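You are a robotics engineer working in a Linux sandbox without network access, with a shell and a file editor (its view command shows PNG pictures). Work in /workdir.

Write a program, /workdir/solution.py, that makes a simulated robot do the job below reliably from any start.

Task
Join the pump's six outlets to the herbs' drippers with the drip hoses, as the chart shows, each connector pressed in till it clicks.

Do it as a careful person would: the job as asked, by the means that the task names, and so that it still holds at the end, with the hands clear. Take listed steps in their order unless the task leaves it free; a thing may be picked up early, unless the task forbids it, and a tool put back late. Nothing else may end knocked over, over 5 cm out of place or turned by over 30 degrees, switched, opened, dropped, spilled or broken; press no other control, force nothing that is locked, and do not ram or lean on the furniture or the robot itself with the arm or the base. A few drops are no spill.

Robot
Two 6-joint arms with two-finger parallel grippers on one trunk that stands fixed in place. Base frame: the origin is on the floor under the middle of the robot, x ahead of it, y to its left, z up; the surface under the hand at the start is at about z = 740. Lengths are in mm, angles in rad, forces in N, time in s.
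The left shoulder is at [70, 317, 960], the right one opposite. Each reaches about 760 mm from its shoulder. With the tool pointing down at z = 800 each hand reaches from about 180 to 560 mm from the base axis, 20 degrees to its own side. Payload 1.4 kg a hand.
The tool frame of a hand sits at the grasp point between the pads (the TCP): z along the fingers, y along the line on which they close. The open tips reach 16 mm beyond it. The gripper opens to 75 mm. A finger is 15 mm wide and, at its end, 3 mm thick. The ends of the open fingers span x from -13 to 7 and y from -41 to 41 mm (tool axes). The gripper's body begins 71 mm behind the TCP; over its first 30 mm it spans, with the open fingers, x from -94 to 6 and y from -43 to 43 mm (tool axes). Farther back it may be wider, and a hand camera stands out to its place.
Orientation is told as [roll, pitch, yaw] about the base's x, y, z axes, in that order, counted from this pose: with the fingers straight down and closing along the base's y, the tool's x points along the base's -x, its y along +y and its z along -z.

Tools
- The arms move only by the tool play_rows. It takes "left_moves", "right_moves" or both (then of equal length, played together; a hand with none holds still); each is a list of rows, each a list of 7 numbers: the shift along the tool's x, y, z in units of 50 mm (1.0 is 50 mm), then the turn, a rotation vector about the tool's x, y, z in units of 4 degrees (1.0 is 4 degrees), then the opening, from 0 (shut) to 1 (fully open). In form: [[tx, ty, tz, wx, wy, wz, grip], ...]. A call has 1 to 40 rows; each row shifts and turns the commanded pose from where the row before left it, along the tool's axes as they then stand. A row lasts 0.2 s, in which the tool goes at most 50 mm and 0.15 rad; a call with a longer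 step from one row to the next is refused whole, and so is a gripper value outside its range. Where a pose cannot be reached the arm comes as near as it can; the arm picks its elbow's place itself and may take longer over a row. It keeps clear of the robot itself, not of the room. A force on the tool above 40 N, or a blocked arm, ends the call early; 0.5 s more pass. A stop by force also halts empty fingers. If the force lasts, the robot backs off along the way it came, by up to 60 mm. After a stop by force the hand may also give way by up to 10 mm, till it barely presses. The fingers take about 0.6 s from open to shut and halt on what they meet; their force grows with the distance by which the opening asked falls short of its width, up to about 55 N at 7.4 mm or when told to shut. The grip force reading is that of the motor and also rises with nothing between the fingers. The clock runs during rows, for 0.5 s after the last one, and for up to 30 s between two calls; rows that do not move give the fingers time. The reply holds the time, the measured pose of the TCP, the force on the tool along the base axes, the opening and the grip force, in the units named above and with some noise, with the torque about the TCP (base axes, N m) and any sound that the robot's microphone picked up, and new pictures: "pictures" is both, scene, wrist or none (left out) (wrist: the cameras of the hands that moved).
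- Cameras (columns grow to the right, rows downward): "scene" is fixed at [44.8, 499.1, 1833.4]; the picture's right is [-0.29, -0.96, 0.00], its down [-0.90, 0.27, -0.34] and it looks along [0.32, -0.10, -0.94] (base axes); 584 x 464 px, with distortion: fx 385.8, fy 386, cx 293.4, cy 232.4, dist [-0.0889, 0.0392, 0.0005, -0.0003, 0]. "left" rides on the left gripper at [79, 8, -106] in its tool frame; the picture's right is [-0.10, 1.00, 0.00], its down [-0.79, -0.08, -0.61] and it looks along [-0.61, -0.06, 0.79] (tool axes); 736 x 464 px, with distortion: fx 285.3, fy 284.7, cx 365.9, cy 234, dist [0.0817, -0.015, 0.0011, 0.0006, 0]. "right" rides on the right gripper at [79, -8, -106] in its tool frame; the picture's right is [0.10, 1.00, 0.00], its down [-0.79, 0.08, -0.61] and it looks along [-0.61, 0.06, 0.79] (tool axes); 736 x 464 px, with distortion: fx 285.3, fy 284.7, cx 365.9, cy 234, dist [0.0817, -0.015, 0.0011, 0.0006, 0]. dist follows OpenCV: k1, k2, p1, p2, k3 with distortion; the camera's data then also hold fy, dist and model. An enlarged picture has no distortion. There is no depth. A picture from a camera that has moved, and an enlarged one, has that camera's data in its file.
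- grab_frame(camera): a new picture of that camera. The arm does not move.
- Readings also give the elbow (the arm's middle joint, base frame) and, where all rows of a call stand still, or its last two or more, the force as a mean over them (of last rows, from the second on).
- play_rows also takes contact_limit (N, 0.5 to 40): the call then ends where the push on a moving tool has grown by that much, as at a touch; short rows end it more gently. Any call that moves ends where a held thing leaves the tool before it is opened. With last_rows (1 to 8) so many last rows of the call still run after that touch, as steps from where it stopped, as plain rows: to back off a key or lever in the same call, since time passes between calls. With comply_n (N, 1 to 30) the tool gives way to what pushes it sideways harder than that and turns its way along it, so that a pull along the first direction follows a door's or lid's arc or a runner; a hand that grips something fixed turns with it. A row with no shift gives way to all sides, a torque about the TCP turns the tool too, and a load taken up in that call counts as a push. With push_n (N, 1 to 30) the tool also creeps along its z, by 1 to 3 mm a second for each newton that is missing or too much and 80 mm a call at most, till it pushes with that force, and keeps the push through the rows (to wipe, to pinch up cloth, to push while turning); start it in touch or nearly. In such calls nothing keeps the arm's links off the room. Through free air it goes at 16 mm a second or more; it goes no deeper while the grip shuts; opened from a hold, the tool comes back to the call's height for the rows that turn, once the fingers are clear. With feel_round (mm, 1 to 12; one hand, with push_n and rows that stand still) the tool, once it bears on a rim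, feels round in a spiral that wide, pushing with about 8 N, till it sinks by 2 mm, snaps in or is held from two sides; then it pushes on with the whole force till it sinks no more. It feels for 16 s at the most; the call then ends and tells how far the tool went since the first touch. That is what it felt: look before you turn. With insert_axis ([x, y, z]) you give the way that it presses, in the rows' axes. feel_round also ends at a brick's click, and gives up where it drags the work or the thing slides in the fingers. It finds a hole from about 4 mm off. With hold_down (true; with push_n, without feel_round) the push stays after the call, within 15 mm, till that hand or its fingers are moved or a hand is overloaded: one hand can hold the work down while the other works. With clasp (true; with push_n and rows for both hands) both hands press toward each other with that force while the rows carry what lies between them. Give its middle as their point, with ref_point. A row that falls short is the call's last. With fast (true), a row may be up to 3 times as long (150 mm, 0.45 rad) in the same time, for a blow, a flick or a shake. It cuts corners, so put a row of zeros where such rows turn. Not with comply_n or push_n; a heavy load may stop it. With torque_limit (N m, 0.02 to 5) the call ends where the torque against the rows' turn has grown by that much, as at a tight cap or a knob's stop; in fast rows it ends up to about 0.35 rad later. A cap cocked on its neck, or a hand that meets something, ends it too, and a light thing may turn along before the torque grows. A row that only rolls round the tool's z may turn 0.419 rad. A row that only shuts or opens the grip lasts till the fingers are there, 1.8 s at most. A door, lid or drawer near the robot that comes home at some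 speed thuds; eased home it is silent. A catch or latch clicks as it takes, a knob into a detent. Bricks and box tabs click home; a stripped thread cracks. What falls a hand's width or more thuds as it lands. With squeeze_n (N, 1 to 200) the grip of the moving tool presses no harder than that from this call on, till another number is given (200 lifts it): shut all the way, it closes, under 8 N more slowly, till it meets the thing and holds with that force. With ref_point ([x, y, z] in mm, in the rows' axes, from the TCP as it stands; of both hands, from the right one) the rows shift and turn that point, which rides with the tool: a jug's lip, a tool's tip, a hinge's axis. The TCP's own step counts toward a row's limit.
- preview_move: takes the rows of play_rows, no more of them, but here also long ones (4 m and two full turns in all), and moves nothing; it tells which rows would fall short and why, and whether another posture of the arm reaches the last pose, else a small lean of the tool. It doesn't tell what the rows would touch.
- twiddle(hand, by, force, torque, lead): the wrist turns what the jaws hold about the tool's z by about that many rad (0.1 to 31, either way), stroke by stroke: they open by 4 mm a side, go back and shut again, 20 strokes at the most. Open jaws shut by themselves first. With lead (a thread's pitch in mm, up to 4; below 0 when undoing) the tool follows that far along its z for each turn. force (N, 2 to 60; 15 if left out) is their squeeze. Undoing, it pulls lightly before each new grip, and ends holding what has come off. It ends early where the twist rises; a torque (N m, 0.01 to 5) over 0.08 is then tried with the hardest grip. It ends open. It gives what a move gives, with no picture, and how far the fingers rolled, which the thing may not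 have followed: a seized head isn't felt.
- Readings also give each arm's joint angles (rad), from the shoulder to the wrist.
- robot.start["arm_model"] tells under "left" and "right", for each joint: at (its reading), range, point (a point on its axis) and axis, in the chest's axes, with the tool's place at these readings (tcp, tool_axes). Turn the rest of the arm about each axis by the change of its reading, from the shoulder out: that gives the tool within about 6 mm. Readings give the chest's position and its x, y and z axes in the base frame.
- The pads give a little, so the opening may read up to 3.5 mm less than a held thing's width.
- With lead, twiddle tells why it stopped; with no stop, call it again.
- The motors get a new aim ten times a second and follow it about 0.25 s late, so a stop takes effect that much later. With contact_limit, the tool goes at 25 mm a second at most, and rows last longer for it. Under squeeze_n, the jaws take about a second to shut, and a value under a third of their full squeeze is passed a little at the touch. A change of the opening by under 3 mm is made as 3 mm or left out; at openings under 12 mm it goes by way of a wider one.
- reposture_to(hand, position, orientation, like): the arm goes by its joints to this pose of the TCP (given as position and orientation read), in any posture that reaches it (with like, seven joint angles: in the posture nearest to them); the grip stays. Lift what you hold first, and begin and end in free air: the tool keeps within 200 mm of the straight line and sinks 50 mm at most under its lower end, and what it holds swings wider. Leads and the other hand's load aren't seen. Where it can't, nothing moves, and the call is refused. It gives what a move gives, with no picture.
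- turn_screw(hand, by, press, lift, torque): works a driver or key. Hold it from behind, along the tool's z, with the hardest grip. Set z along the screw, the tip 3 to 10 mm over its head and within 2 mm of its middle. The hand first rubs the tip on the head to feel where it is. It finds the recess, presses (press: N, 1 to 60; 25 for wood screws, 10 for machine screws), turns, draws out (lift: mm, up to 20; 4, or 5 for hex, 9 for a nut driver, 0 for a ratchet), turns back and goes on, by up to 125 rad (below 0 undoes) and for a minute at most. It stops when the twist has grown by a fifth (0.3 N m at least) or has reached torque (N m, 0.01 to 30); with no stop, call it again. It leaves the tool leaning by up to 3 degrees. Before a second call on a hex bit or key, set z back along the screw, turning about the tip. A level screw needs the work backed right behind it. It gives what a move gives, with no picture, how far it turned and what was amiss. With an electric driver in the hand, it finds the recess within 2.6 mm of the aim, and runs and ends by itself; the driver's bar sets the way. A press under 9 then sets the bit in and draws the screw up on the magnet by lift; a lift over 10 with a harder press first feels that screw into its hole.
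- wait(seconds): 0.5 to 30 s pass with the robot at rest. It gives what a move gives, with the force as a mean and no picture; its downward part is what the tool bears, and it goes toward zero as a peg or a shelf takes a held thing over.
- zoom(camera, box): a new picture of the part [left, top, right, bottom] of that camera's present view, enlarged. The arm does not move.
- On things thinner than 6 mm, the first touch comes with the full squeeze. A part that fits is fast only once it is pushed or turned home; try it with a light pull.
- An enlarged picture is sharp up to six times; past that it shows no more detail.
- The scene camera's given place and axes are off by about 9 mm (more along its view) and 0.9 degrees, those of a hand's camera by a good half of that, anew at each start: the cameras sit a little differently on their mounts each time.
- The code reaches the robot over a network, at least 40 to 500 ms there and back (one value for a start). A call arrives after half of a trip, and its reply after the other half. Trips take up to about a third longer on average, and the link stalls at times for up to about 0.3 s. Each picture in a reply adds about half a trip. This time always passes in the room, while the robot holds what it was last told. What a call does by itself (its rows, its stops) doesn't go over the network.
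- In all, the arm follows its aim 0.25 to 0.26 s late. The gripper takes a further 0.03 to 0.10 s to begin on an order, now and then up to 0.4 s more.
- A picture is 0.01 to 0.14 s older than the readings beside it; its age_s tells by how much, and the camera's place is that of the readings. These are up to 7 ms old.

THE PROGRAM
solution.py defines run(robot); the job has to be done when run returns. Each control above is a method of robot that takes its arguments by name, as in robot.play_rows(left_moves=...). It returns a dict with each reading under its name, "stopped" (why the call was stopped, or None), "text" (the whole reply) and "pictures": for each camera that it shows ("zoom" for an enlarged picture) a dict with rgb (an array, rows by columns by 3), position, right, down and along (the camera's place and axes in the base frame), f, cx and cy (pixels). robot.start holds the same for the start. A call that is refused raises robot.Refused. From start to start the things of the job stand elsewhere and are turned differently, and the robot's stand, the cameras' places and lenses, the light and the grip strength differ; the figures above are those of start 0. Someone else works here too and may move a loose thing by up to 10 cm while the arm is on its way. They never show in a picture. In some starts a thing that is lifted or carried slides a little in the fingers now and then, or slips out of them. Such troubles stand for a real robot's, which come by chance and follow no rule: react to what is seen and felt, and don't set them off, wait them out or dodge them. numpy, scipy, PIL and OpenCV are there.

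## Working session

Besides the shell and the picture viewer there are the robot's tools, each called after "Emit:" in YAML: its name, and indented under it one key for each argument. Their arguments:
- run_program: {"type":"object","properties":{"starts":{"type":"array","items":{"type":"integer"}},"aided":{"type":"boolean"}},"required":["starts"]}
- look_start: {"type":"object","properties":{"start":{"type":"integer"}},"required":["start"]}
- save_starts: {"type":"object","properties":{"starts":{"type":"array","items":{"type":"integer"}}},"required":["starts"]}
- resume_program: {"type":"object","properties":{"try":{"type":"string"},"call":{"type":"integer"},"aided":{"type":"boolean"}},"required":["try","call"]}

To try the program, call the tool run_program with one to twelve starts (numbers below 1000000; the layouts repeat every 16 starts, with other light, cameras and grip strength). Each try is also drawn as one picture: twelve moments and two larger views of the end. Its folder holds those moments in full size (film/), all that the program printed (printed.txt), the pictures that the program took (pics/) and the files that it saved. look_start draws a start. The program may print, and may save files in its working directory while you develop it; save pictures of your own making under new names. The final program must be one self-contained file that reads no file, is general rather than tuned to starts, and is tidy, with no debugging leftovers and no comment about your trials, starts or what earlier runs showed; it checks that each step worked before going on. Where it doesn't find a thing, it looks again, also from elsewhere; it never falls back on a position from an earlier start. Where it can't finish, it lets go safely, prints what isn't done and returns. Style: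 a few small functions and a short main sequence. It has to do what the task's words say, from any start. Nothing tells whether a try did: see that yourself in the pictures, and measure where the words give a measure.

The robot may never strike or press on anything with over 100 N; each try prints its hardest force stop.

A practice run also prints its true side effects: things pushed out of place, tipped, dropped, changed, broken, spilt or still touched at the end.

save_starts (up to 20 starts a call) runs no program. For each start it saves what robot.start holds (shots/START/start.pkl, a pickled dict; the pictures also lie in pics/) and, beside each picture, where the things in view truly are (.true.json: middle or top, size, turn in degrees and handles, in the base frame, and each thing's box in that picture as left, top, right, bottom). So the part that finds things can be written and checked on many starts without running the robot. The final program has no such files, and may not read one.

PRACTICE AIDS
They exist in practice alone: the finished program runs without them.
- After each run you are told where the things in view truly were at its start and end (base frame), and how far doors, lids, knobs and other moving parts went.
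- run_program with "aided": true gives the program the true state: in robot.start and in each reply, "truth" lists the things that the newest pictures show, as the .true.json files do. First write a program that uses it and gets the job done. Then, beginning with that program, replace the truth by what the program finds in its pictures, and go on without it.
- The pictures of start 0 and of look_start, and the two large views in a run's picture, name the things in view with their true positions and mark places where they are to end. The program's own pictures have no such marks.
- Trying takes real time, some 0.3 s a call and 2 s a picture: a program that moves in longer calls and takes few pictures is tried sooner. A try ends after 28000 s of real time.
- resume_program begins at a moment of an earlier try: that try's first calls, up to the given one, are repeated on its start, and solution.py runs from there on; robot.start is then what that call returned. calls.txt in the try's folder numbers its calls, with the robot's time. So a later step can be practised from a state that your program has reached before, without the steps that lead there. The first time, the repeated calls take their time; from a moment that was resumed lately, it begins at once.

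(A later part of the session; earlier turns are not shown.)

View /workdir/tmp/m.jpg

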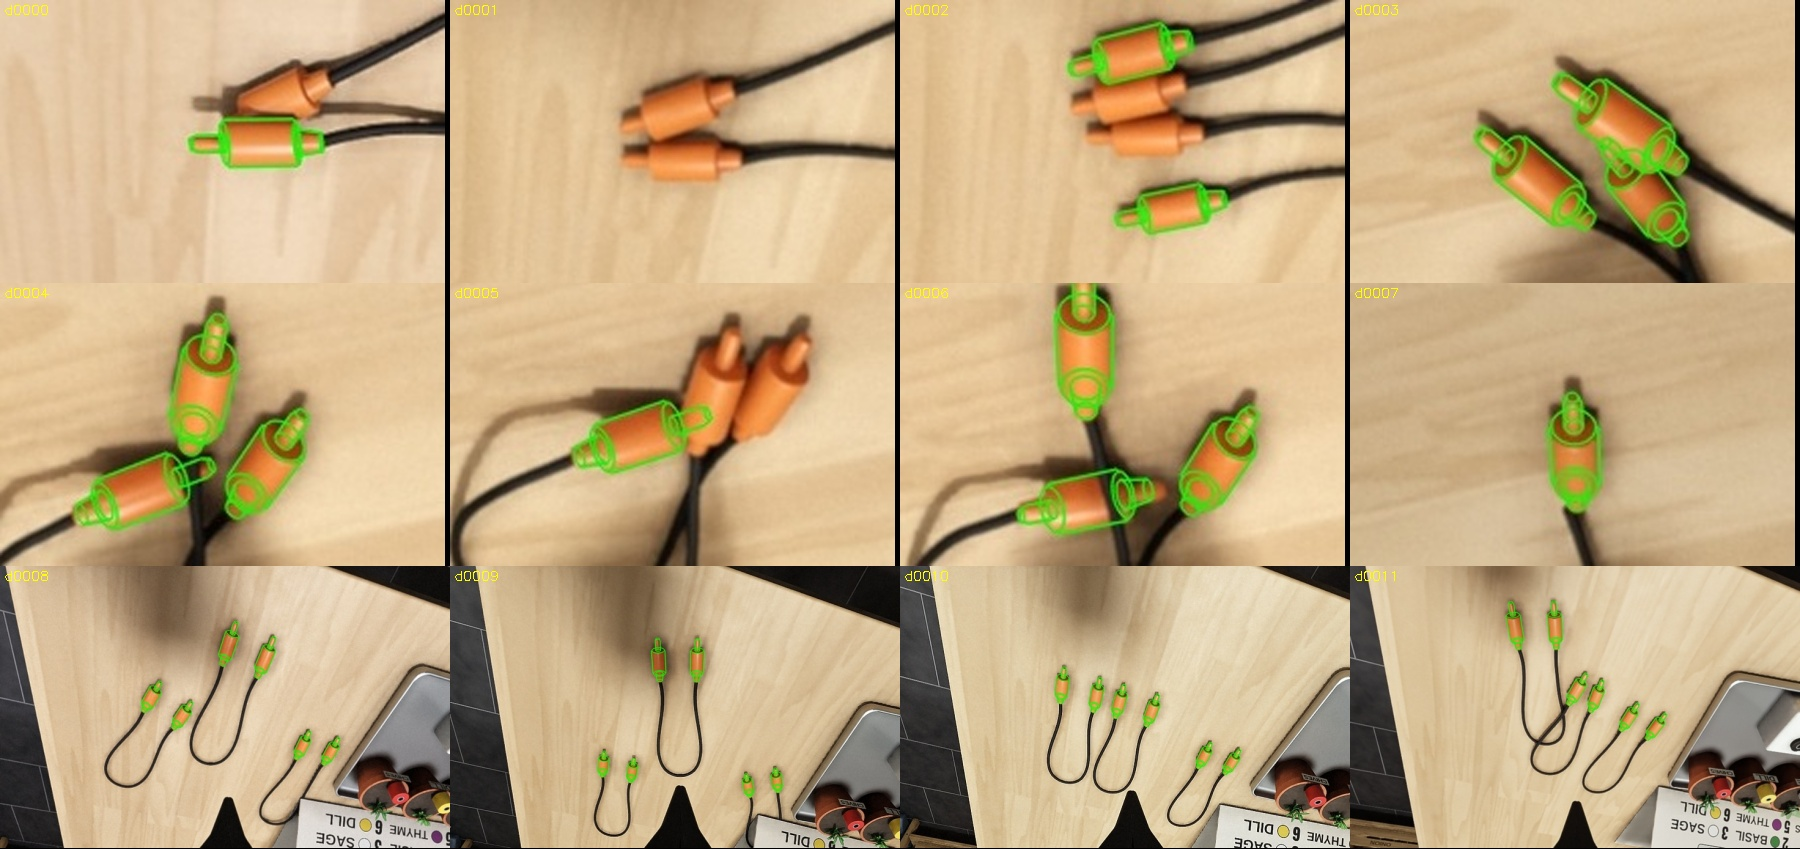

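```bash
cd /workdir && wc -l dev/{arm,vis,con,tray,sk,job,dbg}.py && cat dev/arm.py dev/vis.py
```

```text
  178 dev/arm.py
   53 dev/vis.py
  119 dev/con.py
  140 dev/tray.py
  348 dev/sk.py
  314 dev/job.py
   60 dev/dbg.py
 1212 total
from functools import cached_property
from itertools import product

import cv2
import numpy as np
from scipy.ndimage import gaussian_filter1d
from scipy.optimize import least_squares, linear_sum_assignment
from scipy.spatial.transform import Rotation as Rot

UP = np.array([0.0, 0.0, 1.0])
DOWN = np.diag([-1.0, 1.0, -1.0])
CAMERA = np.array([88.0, 0, -118])
TABLE = 740.0
GIRTH = {'pin': (2.4, 5.5), 'rear': (10, 15), 'waist': (1, 17)}
def rv(v): return Rot.from_rotvec(v).as_matrix()
def rlog(R): return Rot.from_matrix(R).as_rotvec()
def unit(v): return np.asarray(v, float) / np.linalg.norm(v)
def above(P, height): return np.r_[P[:2], TABLE + height]
def chance(size): return np.random.uniform(0, size)
def ori(yaw, tilt=0, lean=0):
    """yaw 0: camera toward the robot; tilt>0: camera on top"""
    return Rot.from_euler('ZXY', [yaw, lean, tilt], degrees=True).as_matrix() @ DOWN

class Kin:
    def __init__(s, m, chest):
        P = np.array(m['point']) + chest; A = np.array(m['axis']); q = np.array(m['at'])
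        R = np.array(m['tool_axes']).T
        s.sign = np.sign(A[0, 2]); s.base = np.r_[P[0, :2], P[1, 2]]
        s.r0 = np.linalg.norm(P[1] - s.base)
        W = P[6] + A[6] * (A[6] @ (P[5] - P[6]))
        s.L = [np.linalg.norm(v) for v in (P[3] - P[1], P[4] - P[3], W - P[4])]
        s.crank = q[1] + q[3] - np.arccos((P[4, 2] - P[3, 2]) / s.L[1])
        s.w = R.T @ (W - np.array(m['tcp']) - chest)
        s.lo, s.hi = np.delete(np.array(m['range']), 2, 0).T
    def fk(s, q):
        a = np.array([q[1], q[1] + q[2] - s.crank, q[1] + q[2] + q[3]]); az = s.sign * q[0]
        r = s.r0 + np.sin(a) @ s.L
        R = rv(UP * az) @ Rot.from_euler('YXZ', [a[2], s.sign * (q[4] - np.pi / 2), s.sign * q[5]]).as_matrix()
        return s.base + [r * np.cos(az), r * np.sin(az), np.cos(a) @ s.L] - R @ s.w, R
    def ik(s, p, R):
        W = p + R @ s.w - s.base; az = np.arctan2(W[1], W[0])
        th, ph, ps = Rot.from_matrix(rv(-UP * az) @ R).as_euler('YXZ'); th %= 2 * np.pi
        r, z = np.hypot(*W[:2]) - s.r0 - s.L[2] * np.sin(th), W[2] - s.L[2] * np.cos(th)
        c = (r * r + z * z - s.L[0] ** 2 - s.L[1] ** 2) / (2 * s.L[0] * s.L[1])
        e = np.arccos(np.clip(c, -1, 1))
        q1 = np.arctan2(r, z) - np.arctan2(s.L[1] * np.sin(e), s.L[0] + s.L[1] * np.cos(e))
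        return np.array([s.sign * az, q1, e + s.crank, th - q1 - e - s.crank, np.pi / 2 + s.sign * ph, s.sign * ps])
    def margin(s, p, R):
        q = s.ik(np.asarray(p, float), R)
        return min((q - s.lo).min(), (s.hi - q).min(), q[2] - s.crank - 0.3)


class Trouble(Exception):
    """A step did not work."""


class Arm(Kin):
    def __init__(s, robot, name):
        super().__init__(robot.start['arm_model'][name], np.array(robot.start['chest position']))
        s.robot, s.name = robot, name
        s.read(robot.start); s.p, s.R = s.pm, s.Rm; s.g = s.width
        s.lens = View(robot.start['pictures'].get(name) or robot.grab_frame(camera=name)['pictures'][name])
        s.lens.pos, s.lens.R = s.Rm.T @ (s.lens.pos - s.pm), s.Rm.T @ s.lens.R
        s.offset, s.tint, s.held, s.part, s.heard = np.zeros(3), 1.0, None, None, ''

    def read(s, r):
        s.pm = np.array(r[s.name + '_position']); s.Rm = Rot.from_euler('xyz', r[s.name + '_orientation']).as_matrix() @ DOWN
        s.width = r[s.name + '_grip_width']; s.force = np.array(r[s.name + '_force'])

    def row(s, p, R):
        row = np.r_[s.R.T @ (p - s.p) / 50, np.degrees(rlog(s.R.T @ R)) / 4, np.clip(s.g / 75, 0, 1)]
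        s.p, s.R = p, R
        return row.tolist()

    def within_reach(s, p, R):
        """This pose, with the hand turned as far as it takes to reach it."""
        for _ in range(40):
            q = s.ik(p, R)
            if s.margin(p, R) > 0.01:
                break
            q[3:] = np.clip(q, s.lo + 0.04, s.hi - 0.04)[3:]
            q[3] -= 0.03 * (q[2] < s.crank + 0.32)
            R = s.fk(q)[1]
        return p, R

    def route(s, *stops, step=35):
        """Go through the poses in straight lines, or by the joints where a line is out of reach."""
        poses = [(s.p, s.R)]
        for stop in stops:
            stop = s.within_reach(*stop)
            leg = straight(poses[-1], stop, row_count(poses[-1], stop, step))
            if min(s.margin(*pose) for pose in leg) < 0.01 < s.margin(*stop):
                a, b = s.ik(*poses[-1]), s.ik(*stop)
                leg = [s.fk(q) for q in np.linspace(a, b, int(np.abs(b - a).sum() / 0.07) + 2)]
            poses += leg
        return play({s: poses[1:]})

    def line(s, p, R=None, step=35):
        return s.route((p, s.R if R is None else R), step=step)

    def camera_room(s, p, R):
        """How far the hand camera stays from the robot's own platform and shoulder."""
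        c = p + R @ CAMERA
        return min(max(c[0] - 180, c[2] - 890, abs(c[1]) - 450), np.hypot(*(c - s.base)[:2]) - 85)

    def settle(s, p, R=None, step=35, within=0.8):
        s.line(p, R, step)
        for gain in (0, 0.5, 0.5):
            if np.linalg.norm(s.pm - p) < within:
                break
            play({s: [(s.p + gain * (p - s.pm) + 0.15 * k * UP, s.R) for k in (1, 2, 3, 2, 1, 0)]})

    def rise(s, height, step=35):
        s.line(np.r_[s.p[:2], max(s.p[2], TABLE + height)], step=step)

    def clasp(s, face, axis, part):
        """Shut the fingers on this part of a connector."""
        held = s.to_tool(face, axis); LOG('clasp', part, held)
        s.grip(0)
        if not GIRTH[part][0] < s.width < GIRTH[part][1]:
            raise Trouble(f'the {s.name} hand missed the {part} of a connector')
        s.held, s.part = held, part

    def grip(s, g):
        s.g = g
        if g:
            s.held = None
        return play({s: [(s.p, s.R)] * 2})

    def look(s):
        return View(s.robot.grab_frame(camera=s.name)['pictures'][s.name], s.Rm @ s.offset, s.tint)

    def zoom(s, P, radius):
        X = s.Rm.T @ (P - s.pm) - s.offset
        size = np.array(s.lens.rgb.shape[1::-1])
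        half = size * np.clip(radius * s.lens.f[1] / ((X - s.lens.pos) @ s.lens.R[:, 2]) / size[1], 1 / 12, 0.45)
        mid = np.clip(s.lens.project(X), half, size - half)
        r = s.robot.zoom(camera=s.name, box=[int(x) for x in np.r_[mid - half, mid + half]])
        if s.name + '_position' in r: s.read(r)
        return View(r['pictures']['zoom'], s.Rm @ s.offset, s.tint)

    def to_tool(s, face, axis): return s.Rm.T @ (face - s.pm), s.Rm.T @ axis
    def to_base(s, face, axis): return s.pm + s.Rm @ face, s.Rm @ axis


def row_count(a, b, step):
    return int(max(np.linalg.norm(b[0] - a[0]) / step, np.linalg.norm(rlog(a[1].T @ b[1])) / 0.12) - 1e-6) + 1


def straight(a, b, n):
    turn = rlog(a[1].T @ b[1])
    return [(a[0] + (b[0] - a[0]) * k / n, a[1] @ rv(turn * k / n)) for k in range(1, n + 1)]


def together(goals):
    goals = {hand: hand.within_reach(*goal) for hand, goal in goals.items()}
    n = max(row_count((hand.p, hand.R), goal, 30) for hand, goal in goals.items())
    play({hand: straight((hand.p, hand.R), goal, n) for hand, goal in goals.items()})


def play(plans):
    """Take each hand through its poses; raises Trouble if that is cut short or something is lost on the way."""
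    first = next(iter(plans))
    for k in range(0, len(plans[first]), 40):
        reply = first.robot.play_rows(**{hand.name + '_moves': [hand.row(*pose) for pose in poses[k:k + 40]] for hand, poses in plans.items()})
        trouble = reply['stopped']
        for hand in plans:
            hand.read(reply)
            hand.heard += str(reply.get('heard') or '')
            if reply['stopped'] or f'{hand.name} hand out of reach' in reply['text']:
                if np.linalg.norm(hand.pm - hand.p) > 15:
                    trouble = trouble or f'the {hand.name} hand fell short'
                hand.p, hand.R = hand.pm, hand.Rm
            if hand.held and hand.width < GIRTH[hand.part][0]:
                hand.held, trouble = None, f'a connector slipped from the {hand.name} hand'
        if trouble:
            raise Trouble(trouble)
    return reply


class View:
    """A picture with its camera's place."""

    def __init__(s, pic, shift=0.0, tint=1.0):
        s.tint = tint
        s.rgb = np.ascontiguousarray(pic['rgb'], dtype=np.float32)
        s.pos = np.array(pic['position'], float) + shift
        s.R = Rot.from_matrix(np.array([pic['right'], pic['down'], pic['along']]).T).as_matrix()
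        s.f = np.array([pic['f'], pic.get('fy', pic['f'])])
        s.c = np.array([pic['cx'], pic['cy']])
        s.dist = np.array(pic.get('dist', np.zeros(5)), float)

    @cached_property
    def orange(s):
        return orangeness(s.rgb, s.tint)

    def scale(s, P):
        """Pixels per mm at P."""
        return s.f[0] / max((P - s.pos) @ s.R[:, 2], 30)

    def project(s, P):
        X = (np.asarray(P, float) - s.pos) @ s.R
        xy = np.clip(X[..., :2] / np.maximum(X[..., 2:], 1e-3), -50, 50)
        x, y = xy[..., 0], xy[..., 1]
        k1, k2, p1, p2 = s.dist[:4]
        rr = np.minimum(x * x + y * y, 3.0)
        k = 1 + k1 * rr + k2 * rr * rr + 2 * (p1 * y + p2 * x)
        return np.stack([x * k + p2 * rr, y * k + p1 * rr], -1) * s.f + s.c

    def rays(s, uv):
        xy = ((np.asarray(uv, float) - s.c) / s.f).reshape(-1, 1, 2)
        xy = cv2.undistortPoints(xy, np.eye(3), s.dist).reshape(-1, 2)
        d = np.c_[xy, np.ones(len(xy))] @ s.R.T
        return d / np.linalg.norm(d, axis=1, keepdims=True)

    def on_table(s, rays, height):
        """Where these lines of sight come down to this height over the table."""
        return s.pos + rays * (TABLE + height - s.pos[2]) / rays[..., 2:]

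    def sample(s, P, image=None, outside=0.0):
        uv = s.project(P).astype(np.float32)
        return cv2.remap(s.rgb if image is None else image, uv[..., 0], uv[..., 1], cv2.INTER_LINEAR, borderValue=(outside,) * 3)


def blur(image, sigma):
    return cv2.GaussianBlur(np.float32(image), (0, 0), sigma)


def plane(origin, u, v, us, vs):
    """Grid of points: rows go along u, columns along v."""
    return np.asarray(origin, float) + np.multiply.outer(us, u)[:, None] + np.multiply.outer(vs, v)[None]
```

```bash
cd /workdir && cat dev/con.py
```

```text
# Rings (place along the axis, radius) of the connector's convex parts; 0 is the body's front face.
SHAPE = [np.array(part) for part in ([(-24, 6.3), (-23.3, 7), (-0.7, 7), (0, 6.3)],
                                     [(0, 2.5), (8.8, 2.5), (11, 1.7)],
                                     [(-32, 2.8), (-24, 4.0)])]
ANGLES = np.linspace(0, np.pi, 25)


def orangeness(rgb, tint):
    """About 1 on a connector, 0.3 on the table and 0.6 in its shadows."""
    r, g, b = cv2.split(blur(rgb, 0.8))
    strength = (r - g) / (tint * np.interp(r, [0, 40, 80, 150, 200, 235, 255], [11, 18, 35, 52, 53, 44, 34]))
    hue = (r - g) / (np.abs(r - b) + 6)
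    return np.float32((np.clip(strength / 3.2, 0, 0.55) + np.clip(1.5 * hue - 0.45, 0, 0.55)) * np.clip(9.2 - 10 * hue, 0, 1))


def silhouette(view, face, axis):
    u = unit(np.cross(axis, face - view.pos))
    turn = np.linspace(0, 2 * np.pi, 41)
    ring = np.outer(np.cos(turn), u) + np.outer(np.sin(turn), np.cross(axis, u))
    mask = np.zeros(view.rgb.shape[:2], np.uint8)
    for part in SHAPE:
        uv = view.project(np.vstack([face + s * axis + r * ring for s, r in part]))
        cv2.fillConvexPoly(mask, cv2.convexHull(np.int32(uv * 16)), 1, shift=4)
    return mask


def edges(view, mask, reach):
    """Rays through the orange edges within reach pixels of the mask's outline, which of them border on something dark,
    and how many places were searched."""
    contours = cv2.findContours(mask, cv2.RETR_EXTERNAL, cv2.CHAIN_APPROX_NONE)[0]
    if not contours:
        return np.zeros((0, 3)), np.zeros(0, bool), 1
    uv = max(contours, key=len)[:, 0].astype(float)
    normal = gaussian_filter1d(uv, 1.5, 0, order=1, mode='wrap')[:, ::-1] * [-1, 1]
    normal /= np.linalg.norm(normal, axis=1, keepdims=True) + 1e-9
    w = int(np.clip(len(uv) / 40, 4, 9))
    uv, normal = uv[::len(uv) // 160 + 1], normal[::len(uv) // 160 + 1]
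    t = np.arange(-int(2 * reach) - w, int(2 * reach) + w + 1) / 2
    x, y = np.float32(uv[:, None] + t[:, None] * normal[:, None]).transpose(2, 0, 1)
    level, colour = (cv2.remap(image, x, y, cv2.INTER_LINEAR, borderMode=cv2.BORDER_REPLICATE) for image in (view.orange, view.rgb))
    inner, outer = level[:, :-2 * w], level[:, 2 * w:]
    drop = (np.clip(inner, 0.45, 1.1) - np.clip(outer, 0.45, 1.1)) * (1 - 0.3 * (t[w:-w] / reach) ** 2)
    k, best = np.arange(len(uv)), drop.argmax(1)
    colour = colour[k[:, None], best[:, None] + np.arange(2 * w + 1)]
    inside, outside = colour[:, :2].mean(1), colour[:, -2:].mean(1)
    share = np.einsum('ijk,ik->ij', colour - outside[:, None], inside - outside) / (((inside - outside) ** 2).sum(1, keepdims=True) + 1)
    uv = uv + normal * (t[best] - 0.25 + np.clip(share, 0, 1).sum(1) / 2)[:, None]
    seen = drop[k, best] > 0.13
    return view.rays(uv)[seen], (outside[:, 0] < 0.45 * inside[:, 0])[seen], len(uv)


def clearance(eye, rays, face, axis):
    """By how much each ray passes outside the connector."""
    cos = rays @ axis
    along = axis - cos[:, None] * rays
    sin = np.linalg.norm(along, axis=1) + 1e-9
    along /= sin[:, None]
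    u, v = along @ (eye - face), np.abs(np.cross(rays, along) @ (eye - face))
    reach = np.outer(u, np.cos(ANGLES)) + np.outer(v, np.sin(ANGLES))
    length, girth = np.outer(sin, np.cos(ANGLES)), np.hypot(np.outer(cos, np.cos(ANGLES)), np.sin(ANGLES))
    return np.min([(reach - np.max([s * length + r * girth for s, r in part], 0)).max(1) for part in SHAPE], 0)


def align(view, face, axis, reach):
    """Places within reach mm across the line of sight where the connector matches an orange patch, the best first."""
    mid = face - 11 * axis
    scale = view.scale(mid)
    k = min(1.0, 1.5 / scale)
    level, mask = (cv2.resize(np.float32(a), None, fx=k, fy=k, interpolation=cv2.INTER_AREA) for a in (np.clip(view.orange - 0.55, 0, 0.35), silhouette(view, face, axis)))
    n = int(reach * scale * k) + 1
    score = cv2.matchTemplate(np.pad(level, n), mask - 0.8 * blur(mask, 4 * scale * k), cv2.TM_CCORR)
    score *= 1 - 0.35 * (np.hypot(*np.mgrid[-n:n + 1, -n:n + 1]) / n)
    peaks = sorted(np.argwhere(score == cv2.dilate(score, np.ones((9, 9)))), key=lambda ij: -score[tuple(ij)])[:4]
    uv = view.project(mid) + (np.array(peaks)[:, ::-1] - n) / k
    return face - mid + view.pos + np.linalg.norm(mid - view.pos) * view.rays(uv)


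def fit_connector(view, face, axis, prior, gripped=False):
    """Refine a connector's pose on its outline; also gives the share of the outline that is borne out."""
    scale = view.scale(face)
    noise = max(0.15, 0.5 / scale)
    for reach in (3, 2, 1, 0.5):
        rays, dark, count = edges(view, silhouette(view, face, axis), max(2.0, reach * scale))
        if gripped:
            along = np.cross(rays, np.cross(axis, rays))
            free = np.abs(along @ (view.pos - face) / (along @ axis) + 12.5) > 13.5
            rays, dark, count = rays[free], dark[free], count / 2
        if len(rays) < 10:
            return face, axis, 0.0
        u = unit(np.cross(axis, face - view.pos))
        moves = np.block([[np.eye(3), np.zeros((3, 3))], [0.5 * u, 0.05 * u], [0.5 * np.cross(axis, u), 0.05 * np.cross(axis, u)]])
        def misfit(x): return np.r_[clearance(view.pos, rays, x[:3], unit(x[3:])), prior(x[:3], unit(x[3:]))]
        x, sigma = np.r_[face, axis], max(noise, reach / 3)
        for _ in range(5):
            r = misfit(x)
            d = r[:len(rays)]
            weight = np.ones(len(r))
            weight[:len(rays)] = np.where(dark & (d < -sigma), 0.2, 0.6) / np.hypot(sigma, d)
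            J = np.array([misfit(x + 0.02 * move) - r for move in moves]).T / 0.02
            x = x - np.linalg.lstsq(J * weight[:, None], r * weight, rcond=None)[0] @ moves
        face, axis = x[:3], unit(x[3:])
    view.dbg = (rays, dark)
    return face, axis, np.sum(np.exp(-(d / (2.5 * noise)) ** 2)) / count


def find_fingertips(view, p, R, rgb):
    """Where the two fingertips seem to be, in the tool frame."""
    xs, tips = np.arange(-12, 24, 0.1), []
    for side in (-1, 1):
        ys = side * np.arange(14, 46, 0.1)
        grey = view.sample(plane(p + 16 * R[:, 2], R[:, 0], R[:, 1], xs, ys), blur(rgb[..., 0], 0.8), np.nan)
        low, high = np.nanpercentile(grey, [2, 75])
        dark = cv2.morphologyEx(np.uint8(grey < low + 0.35 * (high - low)), cv2.MORPH_OPEN, np.ones((5, 5)))
        _, label, stats, _ = cv2.connectedComponentsWithStats(dark)
        i, j = np.nonzero(label == 1 + stats[1:, 4].argmax())
        tips.append([xs[i.max()], ys[j[i == i.max() - 15]].mean(), 16, (i == i.max() - 15).sum()/10])
    return np.array(tips)
```

```bash
cd /workdir && cat dev/sk.py
```

```text
CORNER = np.array([7.0, 0, 16])
SLANT = 18
GIVE = 1e-6 * np.array([3.6, 3.6, 4.2, 50, 50, 50])


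def calibrate(hand, poses):
    """Find the camera's true place on the hand from the fingertips, and its colour cast from the table."""
    hand.g, rgb = 60, 0
    for k, pose in enumerate(poses):
        hand.line(*pose)
        view = hand.zoom(hand.pm + hand.Rm @ CORNER, 29)
        rgb = np.maximum(rgb, view.rgb)
        a, b = find_fingertips(view, hand.pm, hand.Rm, rgb)
        scale = (hand.width + 3.3) / (b[1] - a[1])
        if k and abs(a[0] - b[0]) < 1.2 and abs(scale - 1) < 0.12 and max(abs(a[3] - 3.6), abs(b[3] - 3.6)) < 1:
            hand.offset = CORNER - scale * ((a + b)[:3] / 2 - hand.lens.pos) - hand.lens.pos
            red, green = view.rgb[..., 0], view.rgb[..., 1]
            hand.tint = np.clip((np.median((red - green)[red > 90]) + 25) / 55, 0.75, 1.2)
            return
    raise Trouble('the fingertips are not to be seen')


def lying(face, axis):
    return [(face[2] - TABLE - 7) / 10, axis[2] / 0.04]


def near(face, axis, mm, rad):
    return lambda f, a: np.r_[(f - face) / mm, (a - axis) / rad]


def hose_behind(view, face, axis):
    """From 0 to 1: how clearly something dark leaves the connector's rear."""
    red = view.sample(plane(face, -axis, np.cross(axis, UP), (37, 40, 43), np.arange(-8, 9)))[..., 0] + 5
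    return 1 - np.mean(red.min(1) / red.max(1))


def fit_patch(view, P, halvings):
    """Poses and scores of the connectors that may make up an orange patch; one that fits badly is halved."""
    if len(P) < 40:
        return []
    mid, found = P.mean(0), []
    spread, axes = np.linalg.eigh(np.cov(P.T))
    if 6 ** 2 < spread[2] < 22 ** 2 and 2.5 ** 2 < spread[1] < 11 ** 2:
        fits = [fit_connector(view, mid + 11 * a, a, lying) for a in (axes[:, 2], -axes[:, 2])]
        found.append(max(fits, key=lambda fit: fit[2] + 0.4 * hose_behind(view, *fit[:2])))
    if halvings and 6 ** 2 < spread[2] < 30 ** 2 and 4.5 ** 2 < spread[1] < 16 ** 2 and not any(fit[2] > 0.8 for fit in found):
        for axis in (*axes.T[1:], *-axes.T[1:]):
            found += fit_patch(view, P[(P - mid) @ axis > 0], halvings - 1)
    return found


def find_lying(view, where):
    """Connectors that lie on this part of the table, as (front face, axis)."""
    fits, found = [], []
    label = cv2.connectedComponents(np.uint8(view.orange > 0.72))[1]
    for k in np.nonzero(np.bincount(label.ravel())[1:] > 40)[0] + 1:
        rays = view.rays(np.argwhere(label == k)[:, ::-1])
        if rays[:, 2].max() < -0.3 and where(view.on_table(rays, 7).mean(0)):
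            fits += fit_patch(view, view.on_table(rays, 7), 1)
    for face, axis, score in sorted(fits, key=lambda fit: -fit[2]):
        if score + 0.35 * hose_behind(view, face, axis) > 0.78 and all(np.linalg.norm(face - f - 12 * (axis - a))  > 11 for f, a in found):
            found.append((face, axis))
    view.fits = fits
    return found


def runs_under(view, face, axis, corner, R):
    """Whether the hose of this connector, followed along the table, meets the chart that stands left of the corner."""
    P, way = view.on_table(face - 32 * axis - view.pos, 4), heading(-axis)
    for _ in range(26):
        ways = way + np.arange(-40, 41, 5)
        steps = P + 5 * np.array([toward(w) for w in ways])
        k = gaussian_filter1d(view.sample(steps[None])[0, :, 0], 2).argmin()
        P, way = steps[k], (way + ways[k]) / 2
        back, left, _ = (P - corner) @ R
        if abs(back + 3) < 3:
            LOG('passes the corner at', left)
            return left > -4
    return False


def litter(view, P, radius, own=None):
    """The share of the table round P that is hidden or covered, other than by the given connector."""
    red = view.rgb[..., 0]
    covered = np.float32((red < 0.36 * np.percentile(red[::8, ::8], 75)) | (view.orange > 0.8))
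    if own:
        covered *= 1 - cv2.dilate(silhouette(view, *own), np.ones((int(4 * view.scale(P)) | 1,) * 2))
    span = np.linspace(-radius, radius, 41)
    return view.sample(plane(P - 4 * UP, *np.eye(3)[:2], span, span), covered, 1)[np.hypot(*np.meshgrid(span, span)) < radius].mean()


def change(before, view, face, axis):
    """How much the orange patch of this connector differs between two pictures from one place."""
    mask = silhouette(view, face, axis)
    around = cv2.dilate(mask, np.ones((int(16 * view.scale(face)) | 1,) * 2))
    return np.sum(around * (np.abs(before.orange - view.orange) > 0.35)) / mask.sum()


def track(hand, face, axis, reach, rad=0.1):
    """Look closely at the connector that is expected here and return its pose."""
    view = hand.zoom(face - 11 * axis, 20 + reach)
    for guess in align(view, face, axis, reach):
        f, a, score = fit_connector(view, guess, axis, near(face, axis, reach / 2, rad))
        LOG('fit', f, a, 'moved', f - face, round(score, 2)); DRAW(view, f, a, getattr(view, 'dbg', None))
        if score > 0.4:
            return f, a
    raise Trouble('a connector is not where it was')


def heading(v):
    return np.degrees(np.arctan2(v[1], v[0]))


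def toward(yaw):
    return rv(np.radians(yaw) * UP)[:, 0]


def pin_pose(face, axis, tilt, gap=7):
    """Pose in which the fingers stand on the table beside the pin, gap mm before the body."""
    R, t = ori(heading(-axis), tilt), np.radians(tilt)
    ahead = 12.5 * np.cos(t) + (13 + 12.5 * np.sin(t)) * np.tan(np.radians(39) + t) + gap
    return face + ahead * toward(heading(axis)) - 6.3 * UP - R @ CORNER, R


def waist_pose(face, axis, tilt, sense):
    """Pose in which the fingers stand beside the middle of a lying connector."""
    R = ori(heading(sense * axis), tilt)
    return face - 12 * axis - 5 * UP - R @ [1.5, 0, 14], R


def rear_pose(face, axis, side):
    """Pose in which the fingers hold the body from behind."""
    y = unit(side - axis * (axis @ side))
    z = rv(-np.radians(SLANT) * y) @ axis
    R = np.c_[np.cross(y, z), y, z]
    return face - 8.5 * axis - R @ [1.5, 0, 16], R


def reach_down(hand, face, axis, grasp):
    """Bring the open fingers down round a lying connector, looking again on the way."""
    for height, reach in ((70, 35), (18, 10)):
        p, R = grasp(face, axis)
        hand.line(p + height * UP, R)
        face, axis = track(hand, face, axis, reach, 0.2)
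    return face, axis


def touch_down(hand, p, R, beyond):
    """Lower the fingertips till they meet the table, at most so far beyond this pose; gives the hand's height."""
    hand.settle(p + 5 * UP, R, step=6, within=2.5)
    rest = np.clip(hand.force[2], -2, 1)
    while hand.force[2] < rest + 4.5 and hand.p[2] > p[2] - beyond:
        hand.line(hand.p - 2.6 * UP)
    return hand.pm[2]


def pick_pin(hand, face, axis, tilt):
    """Pick up a lying connector by its pin."""
    def skim(gap, height=2):
        p, R = pin_pose(face, axis, tilt, gap)
        return np.r_[p[:2], floor + height], R
    hand.g = 26
    face, axis = reach_down(hand, face, axis, lambda f, a: pin_pose(f, a, tilt))
    if axis[2] < -0.35:
        raise Trouble('a connector does not lie flat')
    hand.g = 20
    floor = touch_down(hand, *pin_pose(face, axis, tilt), 9)
    hand.line(*skim(7), step=2)
    face, axis = track(hand, face, axis, 5)
    for gap in (7, 11):
        hand.settle(*skim(gap), step=2, within=2)
        hand.grip(9)
        if hand.width < 10.5:
            break
        hand.grip(16)
    hand.route(skim(gap - 8), skim(gap - 8, -1), step=1.5)
    hand.clasp(face, axis, 'pin')
    hand.line(hand.p + 40 * UP, step=15)


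def pick_waist(hand, face, axis, tilt, sense):
    hand.g = 28
    face, axis = reach_down(hand, face, axis, lambda f, a: waist_pose(f, a, tilt, sense))
    touch_down(hand, *waist_pose(face, axis, tilt, sense), 0)
    hand.clasp(face, axis, 'waist')
    hand.line(hand.p + 40 * UP, step=15)


def take_rear(hand, face, axis, side):
    """Take the body of a connector from behind, looking again on the way."""
    hand.g = 36
    for back, reach in ((70, 50), (30, 12), (0, 5), (0, 5)):
        p, R = rear_pose(face, axis, side)
        hand.settle(p - back * R @ [-0.3, 0, 1], R, step=35 if back > 40 else 10, within=1.5 + back)
        face, axis = track(hand, face, axis, reach)
    hand.clasp(face, axis, 'rear')


def hand_over(right, left):
    """The left hand takes the connector that the right one holds out by its pin."""
    face, axis = right.to_base(*right.held)
    take_rear(left, face, axis, right.Rm[:, 1])
    right.grip(22)
    away = right.p + 25 * axis - 15 * right.R[:, 2]
    right.route((away, right.R), (away - 50 * right.R[:, 2], right.R), step=20)


def upright(hand, up, yaw):
    """Orientation in which the held connector points straight down."""
    axis = hand.held[1]
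    R = ori(yaw, -np.degrees(np.arctan2(axis[0], axis[2])))
    return rv(np.cross(R @ axis, -up)) @ R


def pin_tip(hand):
    return hand.held[0] + 11 * hand.held[1]


def pin_offset(hand, mouth):
    return hand.pm + hand.Rm @ pin_tip(hand) - mouth


def look_at_pin(hand, mouth):
    face, axis = hand.to_base(*hand.held)
    return hand.zoom((face - 10 * axis + mouth) / 2, 13 + 0.4 * np.linalg.norm(face - 10 * axis - mouth))


def pin_shows(hand, view):
    """Whether the end of the held connector's pin is in sight, as orange as its body."""
    face, axis = hand.to_base(*hand.held)
    across = unit(np.cross(view.pos - face, axis))
    pin, body = (plane(face + radius * np.cross(axis, across), axis, across, along, (-0.7, 0, 0.7)) for radius, along in ((2.2, (7, 7.5, 8)), (7, (-8, -6, -4))))
    a, b = (view.sample(part).mean((0, 1)) + 3 for part in (pin, body))
    return view.sample(pin, view.orange).mean() > 0.65 and np.linalg.norm(a / a.sum() - b / b.sum()) < 0.145


def refit(hand, view, slides=(0,)):
    """Note how the connector sits in the fingers; gives what it hides in the picture."""
    face, axis = hand.to_base(*hand.held)
    face, axis, score = max((fit_connector(view, face + d * axis, axis, near(face + d * axis, axis, 2, 0.02), True) for d in slides), key=lambda fit: fit[2])
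    LOG('held', hand.to_tool(face, axis), score); DRAW(view, face, axis)
    if score > 0.25:
        hand.held = hand.to_tool(face, axis)
    return cv2.dilate(silhouette(view, *hand.to_base(*hand.held)), np.ones((7, 7)))


def hover(hand, mouth, R, yaw):
    """Bring the pin over the socket; gives the mouth's place and how the socket looks."""
    up = R[:, 2]
    for height, sweep, enough in ((22, 0, 1), (7, 0, 0.72), (7, 15, 0.62), (7, 24, 0.5)):
        turn = upright(hand, up, yaw)
        p = mouth - turn @ pin_tip(hand)
        if sweep:
            hand.route(*((p + 3 * up + min(sweep, a / 15) * R @ toward(yaw + 90 + a), turn) for a in range(0, 631, 30)), step=8)
        hand.line(p + height * up, turn, step=height)
        view = look_at_pin(hand, mouth)
        hidden = refit(hand, view, (0, -4, 4, 8))
        found, score = find_socket(view, mouth, R, 6, hidden)
        LOG('socket', mouth, found - mouth, score); RING(view, found, up)
        if score > min(enough, 0.68):
            mouth = found
        if score > enough:
            return mouth, top_patch(view, mouth, R, 50, 0.2, hidden)
    raise Trouble('a socket is not to be seen')


def centre(hand, mouth, up):
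    hand.line(mouth + 1.5 * up - hand.R @ pin_tip(hand), step=2)
    for _ in range(6):
        off = pin_offset(hand, mouth)
        miss = off - up * (up @ off)
        if np.linalg.norm(miss) < 0.5:
            break
        hand.line(hand.p - 0.35 * miss + up * np.clip(1.2 - up @ off, -0.3, 0.6))
    LOG('poke from', pin_offset(hand, mouth), hand.force)
    return miss


class Push:
    """A push on the held connector that keeps its pin on a straight line although the joints give."""

    def __init__(s, hand, up):
        s.hand, s.up, s.q = hand, up, hand.ik(hand.p, hand.R)
        s.stroke, s.load = 0, 0
        s.give = GIVE * [(s.height(s.q + dq) - s.height(s.q)) / 1e-4 for dq in 1e-4 * np.eye(6)]

    def height(s, q):
        p, R = s.hand.fk(q)
        return s.up @ (p + R @ pin_tip(s.hand))

    def sag(s, load):
        return s.height(s.q) - s.height(s.q - load * s.give)

    def go(s, stroke, load):
        p, R = s.hand.fk(s.q - load * s.give)
        s.hand.line(p + s.up * (s.sag(load) - stroke), R, step=3)
        s.stroke, s.load = stroke, max(0, s.hand.force @ s.up - 1)

    def clicks(s, limit):
        """Push on up to this load; tells whether the click was heard."""
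        for _ in range(16):
            if 'snap' not in s.hand.heard and s.load < limit:
                s.go(s.stroke + (2.5 if s.load < 20 else 1.5), s.load + np.clip(s.load - 3, -s.load, 2))
        LOG('poke to', limit, round(s.stroke, 1), s.hand.force, s.hand.heard)
        return 'snap' in s.hand.heard

    def relax(s):
        for _ in range(5):
            if s.load > 3:
                s.go(s.stroke - max(2, 0.7 * s.sag(s.load)), 0)
        LOG('poke rest', round(s.stroke, 1), s.hand.force)


def seat(hand, push):
    """Press a pin that is in its hole till it clicks; a new grip lets the connector right itself. Tells whether it clicked."""
    up = push.up
    for limit in (18, 20, 23, 26, 29):
        clicked = push.clicks(limit)
        push.relax()
        if clicked:
            return True
        face = hand.to_base(*hand.held)[0] - 0.5 * up
        hand.grip(21)
        hand.settle(*rear_pose(face, -up, hand.R[:, 1]), step=2, within=1.5)
        hand.clasp(face, -up, 'rear')
        push = Push(hand, up)
    return 'snap' in hand.heard


def find_hole(hand, mouth, R, yaw):
    """Set the held connector's pin into the socket; gives the push that is under way."""
    up, hand.heard = R[:, 2], ''
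    mouth, looks = hover(hand, mouth, R, yaw)
    for _ in range(8):
        start = centre(hand, mouth, up)
        push = Push(hand, up)
        if push.clicks(8) or not pin_shows(hand, view := look_at_pin(hand, mouth)):
            return push
        hidden = refit(hand, view)
        off = pin_offset(hand, mouth)
        place, score = summit(correlate(*top_patch(view, mouth + off, R, 85, 0.2, hidden), *looks))
        LOG('poke missed', start, off, 0.2 * place, score); RING(view, mouth + off + 0.2 * R @ place, up)
        if score > 0.5:
            mouth = mouth + 0.75 * (start + 0.2 * R @ place) + up * (up @ off + min(push.load, 10) / 4)
        push.go(-3, 0)
    raise Trouble('a pin did not find its hole')
```

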